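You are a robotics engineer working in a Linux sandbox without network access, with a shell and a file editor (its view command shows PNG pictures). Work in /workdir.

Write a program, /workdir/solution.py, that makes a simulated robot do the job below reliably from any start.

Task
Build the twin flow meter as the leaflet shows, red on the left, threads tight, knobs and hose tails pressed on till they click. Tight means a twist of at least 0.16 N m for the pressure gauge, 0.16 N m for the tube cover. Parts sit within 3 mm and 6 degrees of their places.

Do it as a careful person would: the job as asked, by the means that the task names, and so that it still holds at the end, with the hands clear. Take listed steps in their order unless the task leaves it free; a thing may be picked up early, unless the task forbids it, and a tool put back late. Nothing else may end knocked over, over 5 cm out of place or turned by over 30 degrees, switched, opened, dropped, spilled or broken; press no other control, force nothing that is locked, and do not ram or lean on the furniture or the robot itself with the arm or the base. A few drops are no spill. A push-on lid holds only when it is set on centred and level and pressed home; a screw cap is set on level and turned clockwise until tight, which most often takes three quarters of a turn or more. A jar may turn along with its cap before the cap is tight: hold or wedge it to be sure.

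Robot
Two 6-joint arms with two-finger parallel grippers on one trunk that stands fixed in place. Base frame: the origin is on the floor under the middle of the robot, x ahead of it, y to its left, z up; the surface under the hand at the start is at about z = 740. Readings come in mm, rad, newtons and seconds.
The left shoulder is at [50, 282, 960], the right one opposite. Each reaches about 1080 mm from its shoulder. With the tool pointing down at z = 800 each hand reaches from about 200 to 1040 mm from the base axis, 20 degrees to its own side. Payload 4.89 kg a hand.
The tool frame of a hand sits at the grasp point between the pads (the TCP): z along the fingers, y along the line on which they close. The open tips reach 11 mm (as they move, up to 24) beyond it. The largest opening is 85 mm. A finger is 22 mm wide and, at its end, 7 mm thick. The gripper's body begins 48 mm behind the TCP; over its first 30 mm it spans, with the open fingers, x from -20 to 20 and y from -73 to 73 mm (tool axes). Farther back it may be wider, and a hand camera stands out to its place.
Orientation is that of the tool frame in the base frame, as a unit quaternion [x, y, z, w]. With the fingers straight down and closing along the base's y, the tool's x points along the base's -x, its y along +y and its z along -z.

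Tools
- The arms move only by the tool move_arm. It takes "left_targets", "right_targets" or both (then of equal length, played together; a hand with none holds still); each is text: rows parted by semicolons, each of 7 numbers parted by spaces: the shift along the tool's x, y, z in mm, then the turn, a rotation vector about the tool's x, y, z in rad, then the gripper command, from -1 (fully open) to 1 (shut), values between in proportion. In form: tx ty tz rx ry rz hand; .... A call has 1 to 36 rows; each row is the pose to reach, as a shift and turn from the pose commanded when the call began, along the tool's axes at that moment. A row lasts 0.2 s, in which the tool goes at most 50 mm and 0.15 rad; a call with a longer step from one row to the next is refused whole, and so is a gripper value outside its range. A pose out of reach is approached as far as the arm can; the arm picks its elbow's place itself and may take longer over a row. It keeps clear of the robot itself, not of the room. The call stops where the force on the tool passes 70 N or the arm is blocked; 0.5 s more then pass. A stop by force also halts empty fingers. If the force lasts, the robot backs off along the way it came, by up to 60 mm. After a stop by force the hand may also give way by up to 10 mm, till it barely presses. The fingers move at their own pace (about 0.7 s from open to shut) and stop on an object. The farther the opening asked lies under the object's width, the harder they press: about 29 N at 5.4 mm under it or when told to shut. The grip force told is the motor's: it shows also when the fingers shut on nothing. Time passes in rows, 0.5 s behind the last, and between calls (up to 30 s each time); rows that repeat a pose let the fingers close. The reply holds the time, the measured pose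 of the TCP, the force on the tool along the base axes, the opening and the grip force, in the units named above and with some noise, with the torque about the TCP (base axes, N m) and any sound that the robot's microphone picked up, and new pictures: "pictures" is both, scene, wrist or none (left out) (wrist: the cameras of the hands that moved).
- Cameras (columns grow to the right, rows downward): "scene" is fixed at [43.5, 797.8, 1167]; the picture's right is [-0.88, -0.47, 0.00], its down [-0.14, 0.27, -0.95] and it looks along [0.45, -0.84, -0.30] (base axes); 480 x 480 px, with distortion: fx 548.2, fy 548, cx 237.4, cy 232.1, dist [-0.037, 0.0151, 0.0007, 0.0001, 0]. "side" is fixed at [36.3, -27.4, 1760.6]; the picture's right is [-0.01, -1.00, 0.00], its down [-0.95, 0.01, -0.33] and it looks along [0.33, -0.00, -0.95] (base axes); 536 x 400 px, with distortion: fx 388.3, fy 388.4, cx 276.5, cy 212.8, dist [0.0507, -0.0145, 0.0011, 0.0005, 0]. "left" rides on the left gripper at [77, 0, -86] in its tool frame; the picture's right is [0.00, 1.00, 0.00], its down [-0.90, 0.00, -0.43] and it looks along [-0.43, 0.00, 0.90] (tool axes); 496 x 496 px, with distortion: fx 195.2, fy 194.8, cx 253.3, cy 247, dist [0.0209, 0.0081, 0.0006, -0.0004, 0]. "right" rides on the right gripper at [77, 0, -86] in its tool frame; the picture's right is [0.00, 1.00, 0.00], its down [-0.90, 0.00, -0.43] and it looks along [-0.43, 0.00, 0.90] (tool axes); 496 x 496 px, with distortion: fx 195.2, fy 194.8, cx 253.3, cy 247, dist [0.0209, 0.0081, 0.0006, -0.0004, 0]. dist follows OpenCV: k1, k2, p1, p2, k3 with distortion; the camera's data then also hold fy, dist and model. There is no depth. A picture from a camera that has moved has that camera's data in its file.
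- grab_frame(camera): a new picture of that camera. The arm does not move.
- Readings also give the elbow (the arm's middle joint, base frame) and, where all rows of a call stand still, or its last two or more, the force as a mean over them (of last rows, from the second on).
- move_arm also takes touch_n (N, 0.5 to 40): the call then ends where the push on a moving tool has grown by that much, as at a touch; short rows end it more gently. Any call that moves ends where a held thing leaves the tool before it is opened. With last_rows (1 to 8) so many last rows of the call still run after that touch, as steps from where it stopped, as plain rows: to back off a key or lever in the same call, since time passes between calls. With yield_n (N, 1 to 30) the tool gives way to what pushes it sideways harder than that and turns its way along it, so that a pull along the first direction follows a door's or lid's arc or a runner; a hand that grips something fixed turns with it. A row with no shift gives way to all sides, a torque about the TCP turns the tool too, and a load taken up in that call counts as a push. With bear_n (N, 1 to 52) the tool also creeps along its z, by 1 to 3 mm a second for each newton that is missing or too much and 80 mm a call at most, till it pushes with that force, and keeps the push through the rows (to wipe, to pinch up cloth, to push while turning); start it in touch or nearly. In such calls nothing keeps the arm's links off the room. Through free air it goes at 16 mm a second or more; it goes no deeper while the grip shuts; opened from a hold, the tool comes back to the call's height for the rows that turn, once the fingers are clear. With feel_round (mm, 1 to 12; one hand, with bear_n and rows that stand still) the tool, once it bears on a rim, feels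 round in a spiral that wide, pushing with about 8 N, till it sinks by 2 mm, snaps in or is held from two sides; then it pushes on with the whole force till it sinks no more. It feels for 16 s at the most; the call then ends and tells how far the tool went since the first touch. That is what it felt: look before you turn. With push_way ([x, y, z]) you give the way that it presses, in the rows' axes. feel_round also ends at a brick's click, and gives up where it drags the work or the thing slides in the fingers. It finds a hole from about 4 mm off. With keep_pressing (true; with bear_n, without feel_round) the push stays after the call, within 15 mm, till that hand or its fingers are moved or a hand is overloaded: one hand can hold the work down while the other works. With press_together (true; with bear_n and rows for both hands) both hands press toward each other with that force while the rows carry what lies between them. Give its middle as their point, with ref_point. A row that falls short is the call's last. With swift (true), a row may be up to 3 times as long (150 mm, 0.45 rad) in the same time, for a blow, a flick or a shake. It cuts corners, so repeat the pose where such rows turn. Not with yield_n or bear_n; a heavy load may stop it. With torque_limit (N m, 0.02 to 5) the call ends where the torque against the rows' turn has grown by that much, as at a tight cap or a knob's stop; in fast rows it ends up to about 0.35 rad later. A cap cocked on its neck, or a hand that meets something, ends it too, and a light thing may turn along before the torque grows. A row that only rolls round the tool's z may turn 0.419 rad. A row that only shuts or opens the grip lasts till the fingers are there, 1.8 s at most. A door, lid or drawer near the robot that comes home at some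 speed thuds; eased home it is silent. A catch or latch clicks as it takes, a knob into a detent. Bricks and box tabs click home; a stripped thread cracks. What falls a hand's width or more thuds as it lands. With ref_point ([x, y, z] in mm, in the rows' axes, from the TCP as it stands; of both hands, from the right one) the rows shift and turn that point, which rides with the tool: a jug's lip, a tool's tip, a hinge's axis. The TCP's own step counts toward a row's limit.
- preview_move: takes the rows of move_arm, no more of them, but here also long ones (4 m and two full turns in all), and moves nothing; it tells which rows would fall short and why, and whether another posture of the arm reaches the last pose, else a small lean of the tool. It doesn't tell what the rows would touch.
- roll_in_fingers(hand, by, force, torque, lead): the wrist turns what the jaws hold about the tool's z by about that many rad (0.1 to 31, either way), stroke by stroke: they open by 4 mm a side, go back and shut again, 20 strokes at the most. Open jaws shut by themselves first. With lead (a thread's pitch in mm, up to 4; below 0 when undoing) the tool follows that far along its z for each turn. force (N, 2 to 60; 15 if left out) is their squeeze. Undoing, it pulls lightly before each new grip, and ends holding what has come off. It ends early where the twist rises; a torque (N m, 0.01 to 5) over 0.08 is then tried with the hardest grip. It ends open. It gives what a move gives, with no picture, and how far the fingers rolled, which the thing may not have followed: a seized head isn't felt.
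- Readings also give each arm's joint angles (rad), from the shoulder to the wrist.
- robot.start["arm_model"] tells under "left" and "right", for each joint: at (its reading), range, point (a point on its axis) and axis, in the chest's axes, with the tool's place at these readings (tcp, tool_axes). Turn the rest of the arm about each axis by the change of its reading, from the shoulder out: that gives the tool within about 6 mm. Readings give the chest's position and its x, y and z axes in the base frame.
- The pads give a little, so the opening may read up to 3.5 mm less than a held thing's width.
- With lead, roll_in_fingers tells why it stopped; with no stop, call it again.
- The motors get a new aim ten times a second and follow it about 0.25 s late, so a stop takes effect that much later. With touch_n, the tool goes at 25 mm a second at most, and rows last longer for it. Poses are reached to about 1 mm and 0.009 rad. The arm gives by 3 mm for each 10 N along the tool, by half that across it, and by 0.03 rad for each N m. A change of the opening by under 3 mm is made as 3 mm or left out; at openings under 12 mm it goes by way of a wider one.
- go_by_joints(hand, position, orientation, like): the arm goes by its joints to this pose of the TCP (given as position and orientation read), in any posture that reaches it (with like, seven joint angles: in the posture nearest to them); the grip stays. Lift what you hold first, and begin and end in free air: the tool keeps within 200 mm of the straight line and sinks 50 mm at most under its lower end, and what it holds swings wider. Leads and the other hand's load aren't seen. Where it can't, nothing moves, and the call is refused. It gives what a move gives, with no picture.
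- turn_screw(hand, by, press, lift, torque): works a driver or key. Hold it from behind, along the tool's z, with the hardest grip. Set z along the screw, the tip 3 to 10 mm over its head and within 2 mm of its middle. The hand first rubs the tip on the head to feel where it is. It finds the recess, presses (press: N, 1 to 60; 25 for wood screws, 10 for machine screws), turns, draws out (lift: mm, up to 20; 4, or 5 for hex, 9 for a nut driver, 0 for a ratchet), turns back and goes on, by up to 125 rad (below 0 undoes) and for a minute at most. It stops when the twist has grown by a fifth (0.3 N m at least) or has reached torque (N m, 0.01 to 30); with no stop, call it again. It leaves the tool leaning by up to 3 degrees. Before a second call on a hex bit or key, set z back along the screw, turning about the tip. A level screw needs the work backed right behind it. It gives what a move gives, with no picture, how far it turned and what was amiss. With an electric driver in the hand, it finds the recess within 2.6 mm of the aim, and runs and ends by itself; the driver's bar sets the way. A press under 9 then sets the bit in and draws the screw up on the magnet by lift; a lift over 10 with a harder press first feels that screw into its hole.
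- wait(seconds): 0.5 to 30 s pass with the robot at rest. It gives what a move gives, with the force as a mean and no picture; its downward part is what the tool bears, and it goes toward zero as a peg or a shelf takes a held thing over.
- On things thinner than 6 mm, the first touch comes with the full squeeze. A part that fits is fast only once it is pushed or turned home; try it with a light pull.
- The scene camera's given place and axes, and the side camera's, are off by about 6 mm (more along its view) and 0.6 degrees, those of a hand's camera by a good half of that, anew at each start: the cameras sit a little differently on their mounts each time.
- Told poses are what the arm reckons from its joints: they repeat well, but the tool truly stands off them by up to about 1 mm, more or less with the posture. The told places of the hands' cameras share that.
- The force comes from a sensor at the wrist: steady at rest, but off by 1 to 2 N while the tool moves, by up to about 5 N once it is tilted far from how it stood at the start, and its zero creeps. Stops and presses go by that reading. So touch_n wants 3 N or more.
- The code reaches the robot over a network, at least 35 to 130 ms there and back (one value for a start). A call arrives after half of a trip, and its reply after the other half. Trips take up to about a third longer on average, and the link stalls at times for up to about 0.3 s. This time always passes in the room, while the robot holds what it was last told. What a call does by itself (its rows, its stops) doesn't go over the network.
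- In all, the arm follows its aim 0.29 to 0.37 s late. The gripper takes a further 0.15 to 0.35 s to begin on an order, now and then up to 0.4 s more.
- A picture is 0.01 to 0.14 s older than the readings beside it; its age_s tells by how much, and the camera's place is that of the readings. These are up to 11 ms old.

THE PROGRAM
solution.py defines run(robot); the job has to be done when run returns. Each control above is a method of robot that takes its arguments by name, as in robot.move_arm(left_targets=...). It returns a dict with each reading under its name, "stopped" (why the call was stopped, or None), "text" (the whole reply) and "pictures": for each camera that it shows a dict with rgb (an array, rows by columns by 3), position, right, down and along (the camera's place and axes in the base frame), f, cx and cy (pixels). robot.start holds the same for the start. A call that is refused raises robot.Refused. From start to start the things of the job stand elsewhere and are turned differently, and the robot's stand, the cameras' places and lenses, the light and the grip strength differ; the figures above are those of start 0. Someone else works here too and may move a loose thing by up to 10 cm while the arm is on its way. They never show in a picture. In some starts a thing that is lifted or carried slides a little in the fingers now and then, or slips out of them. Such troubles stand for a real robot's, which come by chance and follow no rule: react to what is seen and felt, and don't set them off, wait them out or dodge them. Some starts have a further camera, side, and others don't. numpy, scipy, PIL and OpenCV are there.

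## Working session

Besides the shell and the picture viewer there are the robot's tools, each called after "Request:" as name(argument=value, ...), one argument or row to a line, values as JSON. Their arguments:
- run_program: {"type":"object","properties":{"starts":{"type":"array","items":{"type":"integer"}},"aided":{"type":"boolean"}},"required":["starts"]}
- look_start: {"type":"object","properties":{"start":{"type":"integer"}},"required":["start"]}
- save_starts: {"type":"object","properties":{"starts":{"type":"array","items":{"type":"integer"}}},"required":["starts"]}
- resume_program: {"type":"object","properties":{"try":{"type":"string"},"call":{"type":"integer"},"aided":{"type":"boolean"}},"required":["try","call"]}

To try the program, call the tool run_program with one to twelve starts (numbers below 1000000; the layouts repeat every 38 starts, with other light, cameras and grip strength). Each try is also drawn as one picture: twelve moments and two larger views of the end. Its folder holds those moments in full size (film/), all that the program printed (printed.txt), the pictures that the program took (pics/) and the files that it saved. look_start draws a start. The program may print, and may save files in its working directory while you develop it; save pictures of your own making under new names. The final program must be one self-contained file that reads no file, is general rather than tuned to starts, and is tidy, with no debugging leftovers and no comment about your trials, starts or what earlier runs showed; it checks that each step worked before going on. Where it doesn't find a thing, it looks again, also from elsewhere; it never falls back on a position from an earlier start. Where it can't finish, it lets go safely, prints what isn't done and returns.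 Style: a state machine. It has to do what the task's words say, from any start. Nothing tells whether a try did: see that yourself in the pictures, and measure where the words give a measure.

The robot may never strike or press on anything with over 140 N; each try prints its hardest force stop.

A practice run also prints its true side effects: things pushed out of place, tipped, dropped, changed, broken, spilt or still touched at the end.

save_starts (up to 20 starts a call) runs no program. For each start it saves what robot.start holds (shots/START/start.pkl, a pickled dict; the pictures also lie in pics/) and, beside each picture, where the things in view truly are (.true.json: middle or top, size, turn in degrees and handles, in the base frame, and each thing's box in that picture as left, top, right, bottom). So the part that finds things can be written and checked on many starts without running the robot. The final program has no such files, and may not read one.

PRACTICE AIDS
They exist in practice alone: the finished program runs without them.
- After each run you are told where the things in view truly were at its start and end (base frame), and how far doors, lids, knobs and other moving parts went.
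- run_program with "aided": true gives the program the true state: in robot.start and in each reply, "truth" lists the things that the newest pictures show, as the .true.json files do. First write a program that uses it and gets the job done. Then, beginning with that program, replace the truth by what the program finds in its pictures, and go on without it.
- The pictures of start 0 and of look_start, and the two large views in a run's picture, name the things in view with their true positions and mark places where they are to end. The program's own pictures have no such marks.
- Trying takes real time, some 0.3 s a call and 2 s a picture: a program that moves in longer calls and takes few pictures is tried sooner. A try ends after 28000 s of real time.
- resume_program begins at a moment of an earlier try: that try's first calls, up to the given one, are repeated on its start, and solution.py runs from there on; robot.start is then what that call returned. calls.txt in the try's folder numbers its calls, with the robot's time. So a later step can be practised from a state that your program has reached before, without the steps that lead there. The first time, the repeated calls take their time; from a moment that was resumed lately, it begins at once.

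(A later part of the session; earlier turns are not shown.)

Request:
run_program(
  starts=[7,0,1,6],
  aided=true,
)

```text
start 7: the program ran to its end; ended at 702 s after 597 calls; force stops 0; side effects: none; picture: runs/012_start7/film.png
truly, at the start (base frame, mm): sintered filter middle [344.0, 146.0, 759.0], turned 41.0 degrees; flow tube middle [448.0, 110.0, 792.0], turned -90.0 degrees; red float middle [247.0, 11.0, 759.0], turned -143.0 degrees; flow tube middle [448.0, -110.0, 792.0], turned -90.0 degrees; green float middle [468.0, -47.0, 759.0], turned -94.0 degrees; pressure gauge middle [445.0, 0.0, 775.0], turned -90.0 degrees; tube cover middle [440.0, 175.0, 801.0], turned -90.0 degrees; red valve knob middle [219.0, -139.0, 749.0], turned 23.0 degrees; hose tail middle [380.0, 143.0, 775.0], turned -90.0 degrees; tube cover middle [440.0, -175.0, 801.0], turned -90.0 degrees; green valve knob middle [253.0, 235.0, 759.0], turned -98.0 degrees; hose tail middle [353.0, -153.0, 758.0], turned 159.0 degrees; light wall switch middle [686.0, 120.0, 1148.0], turned to 8.0 degrees (shut -8.0, open 8.0); room light switch middle [686.0, 320.0, 1148.0], turned to 8.0 degrees (shut -8.0, open 8.0); push-on nozzle middle [430.0, 260.0, 780.0], turned -90.0 degrees; flow meter leaflet middle [592.0, 0.0, 873.0], turned -90.0 degrees
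truly, at the end (base frame, mm): sintered filter middle [341.0, 0.0, 795.0], turned 0.0 degrees; flow tube middle [344.0, 66.0, 828.0], turned -104.0 degrees; red float middle [343.0, 67.0, 817.0], turned -103.0 degrees; flow tube middle [345.0, -66.0, 828.0], turned -74.0 degrees; green float middle [345.0, -65.0, 817.0], turned -78.0 degrees; pressure gauge middle [340.0, 1.0, 827.0], turned -80.0 degrees; tube cover middle [345.0, -65.0, 838.0], turned -111.0 degrees; red valve knob middle [292.0, 45.0, 803.0], turned 84.0 degrees; hose tail middle [292.0, 88.0, 811.0], turned -97.0 degrees; tube cover middle [344.0, 67.0, 838.0], turned -51.0 degrees; green valve knob middle [293.0, -45.0, 803.0], turned -98.0 degrees; hose tail middle [293.0, -88.0, 811.0], turned -60.0 degrees; retaining knob middle [323.0, -457.0, 836.0], turned -90.0 degrees; retaining knob middle [323.0, -373.0, 836.0], turned -90.0 degrees; torch leaflet middle [592.0, 435.0, 873.0], turned -90.0 degrees; wire drive leaflet middle [592.0, -435.0, 873.0], turned -90.0 degrees
truly, parts that move: light wall switch turns from -8 (shut) to 8 (open) degrees: 8 at the start, 8 to 8 on the way, 8 at the end; room light switch turns from -8 (shut) to 8 (open) degrees: 8 at the start, 8 to 8 on the way, 8 at the end
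set_down: stopped in row 4 (right hand): the held thing left the tool; the commanded pose is now the measured one
pick: the fingers did not shut on the filter
The flow meter is built.

start 0: the program ran to its end; ended at 666 s after 480 calls; force stops 0; side effects: none; picture: runs/012_start0/film.png
truly, at the start (base frame, mm): sintered filter middle [298.0, 166.0, 749.0], turned -59.0 degrees; flow tube middle [448.0, 60.0, 792.0], turned -90.0 degrees; flow tube middle [448.0, -160.0, 792.0], turned -90.0 degrees; green float middle [262.0, 120.0, 759.0], turned -111.0 degrees; pressure gauge middle [451.0, 4.0, 771.0], turned -7.0 degrees; tube cover middle [440.0, 125.0, 801.0], turned -90.0 degrees; red valve knob middle [317.0, -209.0, 759.0], turned -118.0 degrees; hose tail middle [354.0, 96.0, 758.0], turned 136.0 degrees; tube cover middle [235.0, -68.0, 768.0], turned 26.0 degrees; green valve knob middle [238.0, 8.0, 759.0], turned 107.0 degrees; hose tail middle [437.0, -96.0, 758.0], turned -70.0 degrees; room light switch middle [686.0, 270.0, 1148.0], turned to 8.0 degrees (shut -8.0, open 8.0); light wall switch middle [686.0, 70.0, 1148.0], turned to 8.0 degrees (shut -8.0, open 8.0); torch leaflet middle [592.0, 385.0, 873.0], turned -90.0 degrees; wire liner middle [440.0, 280.0, 794.0], turned -90.0 degrees; flow meter leaflet middle [592.0, -50.0, 873.0], turned -90.0 degrees
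truly, at the end (base frame, mm): flow tube middle [344.0, 15.0, 828.0], turned -127.0 degrees; red float middle [345.0, 16.0, 817.0], turned -121.0 degrees; flow tube middle [343.0, -117.0, 828.0], turned -75.0 degrees; green float middle [344.0, -118.0, 817.0], turned -101.0 degrees; pressure gauge middle [340.0, -51.0, 827.0], turned -13.0 degrees; tube cover middle [344.0, 15.0, 838.0], turned -99.0 degrees; red valve knob middle [292.0, -5.0, 803.0], turned -88.0 degrees; hose tail middle [291.0, -138.0, 811.0], turned -136.0 degrees; tube cover middle [343.0, -117.0, 838.0], turned 115.0 degrees; green valve knob middle [292.0, -95.0, 803.0], turned 136.0 degrees; hose tail middle [292.0, 38.0, 811.0], turned -120.0 degrees; retaining knob middle [323.0, -423.0, 836.0], turned -90.0 degrees; retaining knob middle [323.0, -507.0, 836.0], turned -90.0 degrees; wire drive leaflet middle [592.0, -485.0, 873.0], turned -90.0 degrees; rusty drive roll middle [323.0, -423.0, 815.0], turned -90.0 degrees; torch neck middle [400.0, 500.0, 805.0], turned -90.0 degrees
truly, parts that move: room light switch turns from -8 (shut) to 8 (open) degrees: 8 at the start, 8 to 8 on the way, 8 at the end; light wall switch turns from -8 (shut) to 8 (open) degrees: 8 at the start, 8 to 8 on the way, 8 at the end
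seat: the left flow tube did not go in
The flow meter is built.

start 1: the program ran to its end; ended at 767 s after 602 calls; force stops 0; side effects: none; picture: runs/012_start1/film.png
truly, at the start (base frame, mm): sintered filter middle [279.0, 148.0, 749.0], turned -150.0 degrees; flow tube middle [498.0, 210.0, 792.0], turned -90.0 degrees; red float middle [295.0, 55.0, 759.0], turned -91.0 degrees; flow tube middle [498.0, -10.0, 792.0], turned -90.0 degrees; green float middle [457.0, 405.0, 759.0], turned -134.0 degrees; pressure gauge middle [498.0, 47.0, 771.0], turned -42.0 degrees; tube cover middle [490.0, 275.0, 801.0], turned -90.0 degrees; red valve knob middle [276.0, 18.0, 755.0], turned 178.0 degrees; hose tail middle [376.0, 256.0, 758.0], turned 51.0 degrees; tube cover middle [490.0, -75.0, 801.0], turned -90.0 degrees; green valve knob middle [273.0, 208.0, 754.0], turned -138.0 degrees; hose tail middle [398.0, -48.0, 758.0], turned 112.0 degrees; wire liner middle [490.0, 430.0, 794.0], turned -90.0 degrees; push-on nozzle middle [480.0, 360.0, 780.0], turned -90.0 degrees; heavy contact tip middle [415.0, 410.0, 769.0], turned -90.0 degrees; torch leaflet middle [642.0, 535.0, 873.0], turned -90.0 degrees
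truly, at the end (base frame, mm): sintered filter middle [389.0, 99.0, 795.0], turned -153.0 degrees; flow tube middle [394.0, 166.0, 828.0], turned -91.0 degrees; red float middle [395.0, 166.0, 817.0], turned -79.0 degrees; flow tube middle [393.0, 34.0, 828.0], turned -91.0 degrees; green float middle [393.0, 35.0, 817.0], turned 178.0 degrees; pressure gauge middle [389.0, 100.0, 827.0], turned -31.0 degrees; tube cover middle [394.0, 166.0, 838.0], turned -100.0 degrees; red valve knob middle [342.0, 145.0, 803.0], turned 179.0 degrees; hose tail middle [342.0, 188.0, 811.0], turned 141.0 degrees; tube cover middle [393.0, 34.0, 838.0], turned -68.0 degrees; green valve knob middle [341.0, 55.0, 803.0], turned 154.0 degrees; hose tail middle [341.0, 12.0, 811.0], turned -77.0 degrees; wire liner middle [490.0, 430.0, 794.0], turned -90.0 degrees; retaining knob middle [373.0, -357.0, 836.0], turned -90.0 degrees; torch leaflet middle [642.0, 535.0, 873.0], turned -90.0 degrees; push-on nozzle middle [480.0, 360.0, 780.0], turned -90.0 degrees
truly, parts that move: light wall switch turns from -8 (shut) to 8 (open) degrees: 8 at the start, 8 to 8 on the way, 8 at the end; room light switch turns from -8 (shut) to 8 (open) degrees: 8 at the start, 8 to 8 on the way, 8 at the end
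pick: the fingers met something on the way in
pick: the fingers met something on the way in
pick: the fingers met something on the way in
pick: the fingers met something on the way in
The flow meter is built.

start 6: the program ran to its end; ended at 429 s after 302 calls; force stops 0; side effects: none; picture: runs/012_start6/film.png
truly, at the start (base frame, mm): sintered filter middle [388.0, -262.0, 759.0], turned -164.0 degrees; flow tube middle [448.0, 10.0, 792.0], turned -90.0 degrees; red float middle [221.0, -76.0, 749.0], turned -135.0 degrees; flow tube middle [448.0, -210.0, 792.0], turned -90.0 degrees; green float middle [332.0, 118.0, 749.0], turned -157.0 degrees; pressure gauge middle [427.0, -84.0, 768.0], turned 15.0 degrees; tube cover middle [268.0, 164.0, 769.0], turned 44.0 degrees; red valve knob middle [224.0, -189.0, 754.0], turned 82.0 degrees; hose tail middle [402.0, 63.0, 758.0], turned 100.0 degrees; tube cover middle [304.0, -275.0, 769.0], turned -43.0 degrees; green valve knob middle [314.0, 49.0, 759.0], turned 134.0 degrees; hose tail middle [434.0, -319.0, 754.0], turned -16.0 degrees; light wall switch middle [686.0, 20.0, 1148.0], turned to 8.0 degrees (shut -8.0, open 8.0); room light switch middle [686.0, 220.0, 1148.0], turned to 8.0 degrees (shut -8.0, open 8.0); flow meter leaflet middle [592.0, -100.0, 873.0], turned -90.0 degrees; wire drive leaflet middle [592.0, -535.0, 873.0], turned -90.0 degrees
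truly, at the end (base frame, mm): sintered filter middle [339.0, -99.0, 795.0], turned 180.0 degrees; flow tube middle [448.0, 10.0, 792.0], turned -90.0 degrees; red float middle [221.0, -76.0, 749.0], turned -135.0 degrees; flow tube middle [448.0, -210.0, 792.0], turned -90.0 degrees; green float middle [332.0, 118.0, 749.0], turned -157.0 degrees; pressure gauge middle [483.0, -158.0, 782.0], turned 0.0 degrees; tube cover middle [268.0, 164.0, 769.0], turned 44.0 degrees; red valve knob middle [291.0, -54.0, 803.0], turned 125.0 degrees; hose tail middle [292.0, -187.0, 811.0], turned 102.0 degrees; tube cover middle [304.0, -275.0, 769.0], turned -43.0 degrees; green valve knob middle [292.0, -144.0, 803.0], turned 120.0 degrees; hose tail middle [291.0, -11.0, 811.0], turned -150.0 degrees; retaining knob middle [323.0, -473.0, 836.0], turned -90.0 degrees; torch neck middle [400.0, 450.0, 805.0], turned -90.0 degrees; rusty drive roll middle [323.0, -473.0, 815.0], turned -90.0 degrees; neck sleeve middle [445.0, 510.0, 784.0], turned -90.0 degrees
truly, parts that move: light wall switch turns from -8 (shut) to 8 (open) degrees: 8 at the start, 8 to 8 on the way, 8 at the end; room light switch turns from -8 (shut) to 8 (open) degrees: 8 at the start, 8 to 8 on the way, 8 at the end
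seat: the filter did not go in
screw: the fingers did not shut on the gauge
screw: the fingers did not shut on the gauge
screw: the fingers did not shut on the gauge
screw: the fingers did not shut on the gauge
screw: the fingers did not shut on the gauge
screw: the fingers did not shut on the gauge
screw: the fingers did not shut on the gauge
screw: the fingers did not shut on the gauge
screw: the fingers did not shut on the gauge
screw: the fingers did not shut on the gauge
screw: the fingers did not shut on the gauge
Not done: gauge, left flow tube, right flow tube, left red float, right green float, left tube cover, right tube cover
```

```bash
cd /workdir; cat > dev/lg.sh <<'EOF'
#!/bin/bash
# lg.sh RUN_start : log without move lines, one line per state
grep -v '^    #' /workdir/runs/$1/log.txt | sed 's/np.float64//g' | awk '/^[A-Z]/{printf "\n%s",$0; next}{printf " |%s",$0}' | sed 's/  */ /g' | cut -c1-${2:-260}
EOF
chmod +x dev/lg.sh; grep -B22 -A4 -m1 "TROUBLE" runs/012_start7/log.txt | cut -c1-200; echo ......; grep -A14 "^SCREW" runs/012_start7/log.txt | head -5;  awk '/^SCREW/{c++} c==1' runs/012_start7/log.txt | head -50 | cut -c1-150
```

```text
RELEASE left hose tail #116 t141 pic36 left
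    #117 143.0 l1 [294.5, 87.8, 836.1] w18.7 F[-0.0, 0.0, -0.0] Tz0.02 
    #118 144.3 l3 [294.2, 89.1, 871.9] w18.7 F[-0.0, -0.0, 0.0] Tz-0.02 
CHECK left hose tail #118 t144 pic36 left
    #119 146.1 l2 [292.2, 87.8, 888.0] w85.2 F[-0.0, 1.0, 0.0] Tz-0.01 
  block [320.0, -0.5, 785.7, -0.2] q0.85
  checked [3.0, 0.63] [([-28.0, 88.5, 25.3], 0)]
CHOOSE right hose tail #120 t146 pic37 left
    #121 148.4 l7 [451.1, 599.6, 999.4] w85.2 F[-1.0, -0.0, 0.0] Tz0.01 
  chose right MOVE c59 tilt0 w17+10 [33.0, -152.0, -27.0]
INSPECT right hose tail #122 t148 pic37 right
    #124 150.7 r7 [404.0, -96.9, 899.6] w27.1 F[0.0, -0.0, -0.0] Tz0.01 
    #127 152.2 r3 [350.5, -225.7, 899.1] w27.1 F[0.0, -0.0, -1.0] Tz0.00 
    #129 153.9 r5 [351.7, -151.1, 814.0] w27.1 F[-0.0, -0.0, 0.0] Tz0.02 
  seen q0.68 err[1.5, 1.7, 0.4] lean 90/90 MOVE c58 tilt0 w17+10
PICK right hose tail #131 t154 pic40 right
    #132 155.2 r1 [351.4, -149.7, 813.2] w27.1 F[-0.0, 0.0, -0.0] Tz0.00 
    #133 157.5 r8 [352.2, -150.3, 777.5] w27.1 F[0.0, -0.0, 0.0] Tz0.01 {'touch_n': 4.0}
    #134 158.8 r1 [352.2, -150.3, 777.6] w18.7 F[0.0, -0.0, 0.0] Tz0.00 
    #135 160.1 r3 [351.8, -150.4, 808.1] w18.7 F[-0.0, -0.0, -0.0] Tz0.00 
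SET_DOWN right hose tail #135 t160 pic40 right
    #137 161.6 r9 [335.1, -153.6, 901.7] w0.0 F[-0.0, -0.0, -1.0] Tz0.00  stopped in row 4 (right hand): the held thing left the tool
  TROUBLE stopped in row 4 (right hand): the held thing left the tool; the commanded pose is now the measured one
RECOVER right hose tail #137 t162 pic40 right
    #138 162.9 r1 [334.8, -153.5, 901.9] w12.0 F[-0.0, 0.0, 0.0] Tz0.00 
    #139 164.4 r4 [334.3, -153.9, 946.9] w12.0 F[0.0, -1.0, -0.0] Tz0.01 
FIND_BLOCK right hose tail #139 t164 pic40 right
......
SCREW gauge #383 t404 pic120 left
    #384 405.2 l1 [339.8, 0.2, 854.3] w58.8 F[-0.0, 0.0, -0.0] Tz0.01 
    #385 407.3 l7 [340.3, -0.5, 854.1] w58.8 F[0.0, 0.0, -0.0] Tz0.00 
    #386 409.5 l1 [340.2, -0.6, 854.3] w49.2 F[0.0, 0.0, -0.0] Tz0.03 
    #387 413.1 l15 [340.3, -0.4, 853.0] w49.2 F[1.0, 3.0, 0.0] Tz0.04 {'torque_limit': 0.1}
SCREW gauge #383 t404 pic120 left
    #384 405.2 l1 [339.8, 0.2, 854.3] w58.8 F[-0.0, 0.0, -0.0] Tz0.01 
    #385 407.3 l7 [340.3, -0.5, 854.1] w58.8 F[0.0, 0.0, -0.0] Tz0.00 
    #386 409.5 l1 [340.2, -0.6, 854.3] w49.2 F[0.0, 0.0, -0.0] Tz0.03 
    #387 413.1 l15 [340.3, -0.4, 853.0] w49.2 F[1.0, 3.0, 0.0] Tz0.04 {'torque_limit': 0.1}
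    #388 414.6 l1 [340.3, -0.4, 853.0] w59.3 F[-0.0, 0.0, 0.0] Tz-0.01 
    #389 418.1 l14 [339.8, -0.4, 852.3] w59.3 F[0.0, -0.0, -0.0] Tz0.01 
    #390 420.1 l1 [340.1, -0.3, 852.6] w49.9 F[1.0, 0.0, 0.0] Tz0.00 
    #391 423.8 l15 [340.4, -0.4, 851.3] w49.9 F[1.0, 4.0, -1.0] Tz0.03 {'torque_limit': 0.1}
    #392 425.1 l1 [340.4, -0.4, 851.3] w58.8 F[-0.0, 1.0, -1.0] Tz0.01 
    #393 428.6 l14 [340.2, -0.8, 851.3] w58.8 F[-0.0, 1.0, -0.0] Tz0.00 
    #394 430.6 l1 [340.3, -0.6, 851.4] w49.7 F[-0.0, 0.0, -0.0] Tz0.03 
    #395 434.3 l15 [340.3, -0.3, 850.2] w49.7 F[1.0, 3.0, -1.0] Tz0.03 {'torque_limit': 0.1}
    #396 435.6 l1 [340.1, -0.6, 850.3] w59.5 F[0.0, 0.0, -0.0] Tz0.00 
    #397 439.1 l14 [340.1, -0.3, 850.2] w59.5 F[-0.0, 0.0, -0.0] Tz0.01 
    #398 441.2 l1 [340.0, -0.4, 850.3] w49.2 F[0.0, -0.0, -0.0] Tz0.00 
    #399 442.8 l15 [339.2, -0.3, 850.1] w49.2 F[-1.0, 0.0, -0.0] Tz-0.15 {'torque_limit': 0.1} stopped in row 6 (left hand): the torque grew by the am
    #400 443.7 l1 [339.2, -0.3, 850.1] w49.2 F[-0.0, 0.0, -0.0] Tz0.22 
    #401 444.6 l1 [339.1, -0.2, 850.1] w49.2 F[0.0, 0.0, 0.0] Tz0.26 
RELEASE gauge #401 t445 pic120 left
    #402 446.0 l1 [339.1, -0.3, 850.1] w61.2 F[0.0, 0.0, -0.0] Tz0.01 
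    #403 447.3 l3 [339.5, -0.2, 885.2] w61.2 F[-1.0, 1.0, -0.0] Tz-0.01 
CHECK gauge #403 t447 pic120 left
    #404 449.0 l2 [340.5, -0.9, 891.3] w85.2 F[1.0, 0.0, -1.0] Tz0.00 
  block [320.4, -0.2, 785.7, -0.4] q0.90
  checked [20.5, 0.81] [([19.6, 0.2, 41.3], 0)]
CHOOSE left flow tube #405 t449 pic121 left
  chose left SEAT c3 tilt0 w18+10 [128.0, 109.0, 7.0]
INSPECT left flow tube #406 t449 pic121 left
    #408 452.1 l3 [399.2, 167.0, 899.8] w28.1 F[-0.0, 0.0, -0.0] Tz-0.01 
    #411 453.5 l3 [522.2, 96.5, 900.1] w28.1 F[-0.0, 2.0, -0.0] Tz0.01 
    #413 455.2 l4 [448.8, 109.8, 875.9] w28.1 F[-0.0, 1.0, -0.0] Tz0.01 
  seen q0.67 err[0.5, -0.5, 0.2] lean 0/0 SEAT c3 tilt0 w18+10
PICK left flow tube #415 t455 pic124 left
    #416 456.7 l1 [448.9, 109.8, 876.0] w28.1 F[-1.0, 1.0, 0.0] Tz0.01 
    #417 459.0 l8 [447.8, 109.5, 836.4] w28.1 F[-0.0, 1.0, 0.0] Tz0.02 {'touch_n': 4.0}
    #418 460.5 l1 [447.7, 109.5, 836.4] w17.5 F[-0.0, 1.0, 0.0] Tz0.00 
    #419 461.8 l3 [447.8, 109.4, 866.3] w17.5 F[-0.0, 1.0, -1.0] Tz-0.01 
SEAT left flow tube #419 t462 pic124 left
    #421 464.5 l9 [344.4, 64.7, 894.7] w17.5 F[-1.0, 0.0, -0.0] Tz0.01 
  block [320.3, -0.4, 785.7, -0.3] q0.81
  load q0.51 moved [-0.4, -0.6, -0.0] prior err[-0.3, -0.0, -0.5] lean 0/0 fit err[0.4, -0.3, -0.5] lean 0/0
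    #423 465.6 l1 [344.3, 66.2, 889.2] w17.5 F[-0.0, 1.0, -0.0] Tz0.01 
    #424 467.9 l8 [344.1, 65.0, 872.4] w17.5 F[0.0, 2.0, 0.0] Tz0.01 {'touch_n': 4.0} stopped in row 8 (left hand): touch
RELEASE left flow tube #424 t468 pic125 left
    #425 469.2 l1 [344.1, 65.0, 872.4] w29.3 F[0.0, 1.0, -0.0] Tz0.01 
    #426 470.5 l3 [342.8, 65.9, 907.3] w29.5 F[-0.0, 0.0, -0.0] Tz-0.01 
CHECK left flow tube #426 t470 pic125 left
    #427 472.3 l2 [344.3, 64.9, 910.8] w85.2 F[-0.0, 0.0, -1.0] Tz-0.01 
  block [320.4, 0.1, 785.7, -0.2] q0.84
```

```bash
cd /workdir; for s in 7 0 1 6; do echo "== $s"; grep -E "^  (seen|load|checked)|TROUBLE" runs/012_start$s/log.txt | sed 's/np.float64//g; s/, /,/g' | cut -c1-130 | head -48; done | head -100
```

```text
== 7
  seen q0.88 err[0.6,0.8,-0.3] lean 0/0 SEAT c9 tilt0 w27+10
  load q0.78 moved [-1.3,0.2,-0.2] prior err[0.9,0.8,0.2] lean 0/1 fit err[1.1,1.5,0.4] lean 4/1
  checked [9.5,0.87] [([-28.8,43.9,17.3],0)]
  seen q0.72 err[0.1,1.2,-0.3] lean 0/0 SEAT c7 tilt0 w27+10
  load q0.76 moved [0.1,0.1,-0.1] prior err[0.5,1.0,-0.2] lean 1/1 fit err[0.4,1.0,-0.1] lean 1/1
  checked [9.5,0.7] [([-28.9,-45.9,17.3],0)]
  seen q0.70 err[0.5,-0.2,-0.3] lean 0/0 SEAT c6 tilt0 w8+10
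  load q0.34 moved [-1.9,0.0,-0.0] prior err[0.1,-0.0,-0.2] lean 0/0 fit err[0.5,-0.1,-0.3] lean 4/0
  checked [3.0,0.63] [([-28.0,88.5,25.3],0)]
  seen q0.68 err[1.5,1.7,0.4] lean 90/90 MOVE c58 tilt0 w17+10
  TROUBLE stopped in row 4 (right hand): the held thing left the tool; the commanded pose is now the measured one
  seen q0.60 err[1.3,2.5,0.4] lean 90/90 MOVE c90 tilt15 w8+6
  seen q0.62 err[2.2,0.7,-3.6] lean 83/90 MOVE c68 tilt8 w17+10
  seen q0.61 err[2.7,1.4,-3.8] lean 82/90 MOVE c68 tilt7 w17+10
  seen q0.61 err[2.4,1.5,-3.7] lean 82/90 MOVE c67 tilt7 w17+10
  seen q0.71 err[1.4,0.8,0.4] lean 90/90 PASS_ON c24 tilt0 w17+10
  load q0.41 moved [-0.2,-0.1,-0.0] prior err[0.5,0.2,0.0] lean 45/45 fit err[0.6,0.3,0.1] lean 45/45
  load q0.28 moved [0.4,0.1,0.1] prior err[-0.1,-0.3,1.3] lean 0/0 fit err[-0.4,-0.0,1.3] lean 0/0
  checked [3.0,0.74] [([-28.3,-88.2,25.3],0)]
  seen q0.55 err[50.6,-35.0,-0.3] lean 0/0 SEAT c6 tilt0 w11+10
  TROUBLE the fingers did not shut on the filter
  seen q0.63 err[1.0,0.1,-0.3] lean 0/0 SEAT c5 tilt0 w11+10
  load q0.48 moved [0.4,0.2,0.0] prior err[0.7,-0.6,-0.3] lean 0/0 fit err[0.6,-0.2,-0.3] lean 0/0
  checked [1.5,0.13] [([20.7,-0.3,9.3],0)]
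  seen q0.71 err[0.5,0.1,-0.3] lean 0/0 SEAT c4 tilt0 w50+10
  load q0.77 moved [0.2,-0.0,0.2] prior err[0.3,0.2,-0.0] lean 0/0 fit err[0.5,-0.1,-0.2] lean 1/0
  checked [20.5,0.81] [([19.6,0.2,41.3],0)]
  seen q0.67 err[0.5,-0.5,0.2] lean 0/0 SEAT c3 tilt0 w18+10
  load q0.51 moved [-0.4,-0.6,-0.0] prior err[-0.3,-0.0,-0.5] lean 0/0 fit err[0.4,-0.3,-0.5] lean 0/0
  checked [-2.5,0.59] [([22.6,65.9,42.3],0)]
  seen q0.56 err[0.9,1.3,0.2] lean 0/0 SEAT c3 tilt0 w18+10
  load q0.50 moved [-0.6,-0.2,-0.0] prior err[0.8,1.1,-0.5] lean 0/0 fit err[1.2,1.5,-0.5] lean 0/0
  checked [-0.5,0.5] [([23.5,-67.6,42.3],0)]
  seen q0.74 err[1.3,1.7,-0.3] lean 0/0 SEAT c8 tilt0 w10+10
  load q0.68 moved [-1.1,1.2,0.0] prior err[1.2,0.1,-0.5] lean 0/1 fit err[1.6,1.4,-0.6] lean 4/1
  checked [19.0,0.0] [([22.6,64.7,31.3],0)]
  seen q0.59 err[1.0,0.9,-0.3] lean 0/0 SEAT c6 tilt0 w10+10
  load q0.52 moved [-1.0,0.6,-0.0] prior err[0.9,0.1,-0.2] lean 0/0 fit err[1.4,0.6,-0.2] lean 4/0
  checked [19.0,0.0] [([23.4,-66.1,31.3],0)]
  seen q0.34 err[1.1,0.6,0.2] lean 0/0 SEAT c3 tilt0 w36+10
  load q0.52 moved [-0.5,0.4,-0.1] prior err[0.7,0.8,-0.6] lean 0/1 fit err[1.4,1.2,-0.5] lean 1/1
  load q0.51 moved [-0.1,-0.2,-0.0] prior err[1.9,0.7,-0.8] lean 0/0 fit err[1.9,0.5,-0.8] lean 0/0
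  checked [-2.0,0.45] [([23.2,65.6,52.3],0)]
  seen q0.34 err[0.4,-0.3,0.2] lean 0/0 SEAT c3 tilt0 w36+10
  load q0.47 moved [0.3,0.2,6.1] prior err[-0.3,-0.4,0.2] lean 0/0 fit err[-0.1,0.1,-6.0] lean 1/0
  load q0.54 moved [-0.8,0.1,3.0] prior err[0.3,0.2,-1.1] lean 0/0 fit err[0.4,-0.2,-4.1] lean 1/0
  load q0.49 moved [-0.7,-0.1,3.0] prior err[0.3,-0.4,-3.5] lean 0/1 fit err[0.2,-0.7,-6.5] lean 0/1
  checked [2.5,0.47] [([24.0,-65.4,52.3],0)]
== 0
  seen q0.94 err[0.4,-1.7,-0.4] lean 0/0 SEAT c7 tilt0 w27+10
  load q0.81 moved [0.2,-0.5,-0.1] prior err[0.0,0.0,-0.3] lean 0/0 fit err[-0.2,-0.4,-0.2] lean 0/0
  checked [9.0,0.86] [([-28.2,46.3,17.4],0)]
  seen q0.73 err[0.4,-1.0,-0.4] lean 0/0 SEAT c19 tilt0 w27+10
  load q0.69 moved [0.2,-0.5,-0.0] prior err[-0.1,-0.1,0.3] lean 0/0 fit err[0.2,-0.5,0.3] lean 0/0
  checked [9.5,0.7] [([-28.4,-43.4,17.4],0)]
  seen q0.72 err[-0.5,-1.0,0.3] lean 90/90 PASS_ON c24 tilt0 w17+10
  load q0.50 moved [0.7,-0.6,-0.0] prior err[0.0,0.9,1.4] lean 45/45 fit err[0.7,0.4,0.9] lean 45/45
  load q0.31 moved [0.2,-0.3,-0.0] prior err[-0.1,0.2,0.9] lean 0/0 fit err[-0.4,-0.0,0.9] lean 0/0
  checked [4.0,0.64] [([-27.3,88.5,25.4],0)]
  seen q0.55 err[0.4,-0.0,0.3] lean 90/90 MOVE c60 tilt0 w17+10
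  seen q0.68 err[0.8,-1.1,0.3] lean 90/90 PASS_ON c35 tilt0 w17+10
  load q0.68 moved [-0.4,0.3,-0.2] prior err[-0.2,-0.2,-0.6] lean 45/45 fit err[0.1,-0.5,-0.8] lean 45/45
  load q0.44 moved [-0.1,-0.4,0.0] prior err[-0.2,-0.2,-0.5] lean 0/1 fit err[-0.4,-0.6,-0.5] lean 0/1
  checked [2.0,0.61] [([-27.0,-86.9,25.4],0)]
  seen q0.72 err[-0.5,-1.1,-0.4] lean 0/0 SEAT c24 tilt10 w11+10
  load q0.65 moved [-1.0,-0.3,0.4] prior err[-0.8,-0.4,-0.6] lean 0/0 fit err[-1.2,-0.7,-0.8] lean 4/0
  checked [14.5,0.17] [([20.6,1.1,9.4],0)]
  seen q0.74 err[-0.4,-0.7,-0.4] lean 0/0 SEAT c4 tilt0 w50+10
  load q0.64 moved [1.3,-0.0,0.1] prior err[-0.3,-0.7,-0.8] lean 0/1 fit err[-0.3,-0.7,-1.0] lean 3/1
  checked [25.0,0.61] [([20.7,0.9,9.4],0)]
  checked [21.0,0.8] [([20.5,1.2,41.4],0)]
  seen q0.73 err[-0.3,-0.8,0.1] lean 0/0 SEAT c3 tilt0 w18+10
  load q0.29 moved [-5.7,-0.2,-0.2] prior err[-1.3,-0.2,-0.3] lean 0/0 fit err[0.7,1.5,-0.2] lean 4/0
  load q0.25 moved [-0.8,0.1,-0.1] prior err[2.1,0.0,-0.8] lean 0/4 fit err[2.9,0.3,-0.8] lean 1/4
  TROUBLE the left flow tube did not go in
  load q0.47 moved [5.0,-0.3,0.3] prior err[2.1,0.8,-1.2] lean 0/5 fit err[0.3,-0.0,-1.3] lean 4/5
  checked [0.5,0.6] [([23.6,67.3,42.4],0)]
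  seen q0.66 err[0.2,-1.2,0.1] lean 0/0 SEAT c3 tilt0 w18+10
  load q0.42 moved [-0.1,-0.1,-0.0] prior err[-0.0,-0.7,-0.4] lean 0/1 fit err[0.1,-0.6,-0.4] lean 0/1
  checked [-2.0,0.47] [([22.9,-65.6,42.4],0)]
  seen q0.91 err[-0.6,-0.6,-0.4] lean 0/0 SEAT c6 tilt0 w10+10
  load q0.56 moved [-1.0,-0.0,-0.0] prior err[-0.5,-0.6,0.1] lean 0/1 fit err[-0.9,-0.7,0.1] lean 4/1
  checked [21.5,0.23] [([24.4,65.9,31.4],0)]
  seen q0.76 err[-1.0,-0.4,-0.4] lean 0/0 SEAT c5 tilt0 w10+10
  load q0.35 moved [0.1,-0.3,0.0] prior err[-0.4,-0.5,-0.6] lean 0/1 fit err[-0.6,-0.3,-0.7] lean 0/1
  checked [44.0,0.15] [([24.4,-66.2,31.4],0)]
  seen q0.44 err[1.2,0.8,-5.8] lean 1/0 SEAT c3 tilt1 w36+10
  load q0.60 moved [-4.5,0.3,5.9] prior err[0.4,0.9,-6.2] lean 0/1 fit err[0.0,-0.3,-12.2] lean 4/1
  load q0.58 moved [-0.1,-0.0,9.0] prior err[0.4,0.6,-1.9] lean 0/6 fit err[0.6,0.8,-10.9] lean 1/6
  load q0.53 moved [-0.3,0.1,0.1] prior err[1.0,1.1,-11.6] lean 0/5 fit err[1.2,1.1,-11.7] lean 0/5
  checked [-0.5,0.33] [([24.5,-67.0,31.4],0)]
  checked [-1.0,0.38] [([24.6,67.2,52.4],0)]
  seen q0.54 err[-0.6,-1.5,0.5] lean 91/90 PASS_ON c29 tilt1 w36+10
  load q0.62 moved [0.2,-0.1,0.5] prior err[-0.9,-0.1,0.9] lean 45/44 fit err[-0.9,-0.0,0.6] lean 44/44
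  load q0.41 moved [-0.8,-1.3,2.9] prior err[0.1,0.5,0.3] lean 0/1 fit err[1.5,-0.4,-2.6] lean 0/1
  load q0.59 moved [1.0,-0.3,-0.1] prior err[1.1,-0.8,-0.3] lean 0/0 fit err[0.7,-1.2,-0.3] lean 1/0
  load q0.47 moved [0.6,-0.1,-0.0] prior err[1.2,-0.8,-0.5] lean 1/1 fit err[0.9,-0.9,-0.5] lean 0/1
== 1
  seen q0.94 err[-0.2,0.3,0.8] lean 31/34 SEAT c15 tilt31 w27+10
```

```bash
cd /workdir && wc -l src/*.py && ls runs | tail -8
```

```text
  108 src/a_geometry.py
  177 src/b_kit.py
  233 src/c_arms.py
  222 src/d_views.py
  190 src/e_parts.py
  202 src/f_bench.py
  184 src/g_grasps.py
  510 src/h_job.py
 1826 total
011_start163
011_start164
011_start166
011_start167
012_start0
012_start1
012_start6
012_start7
```

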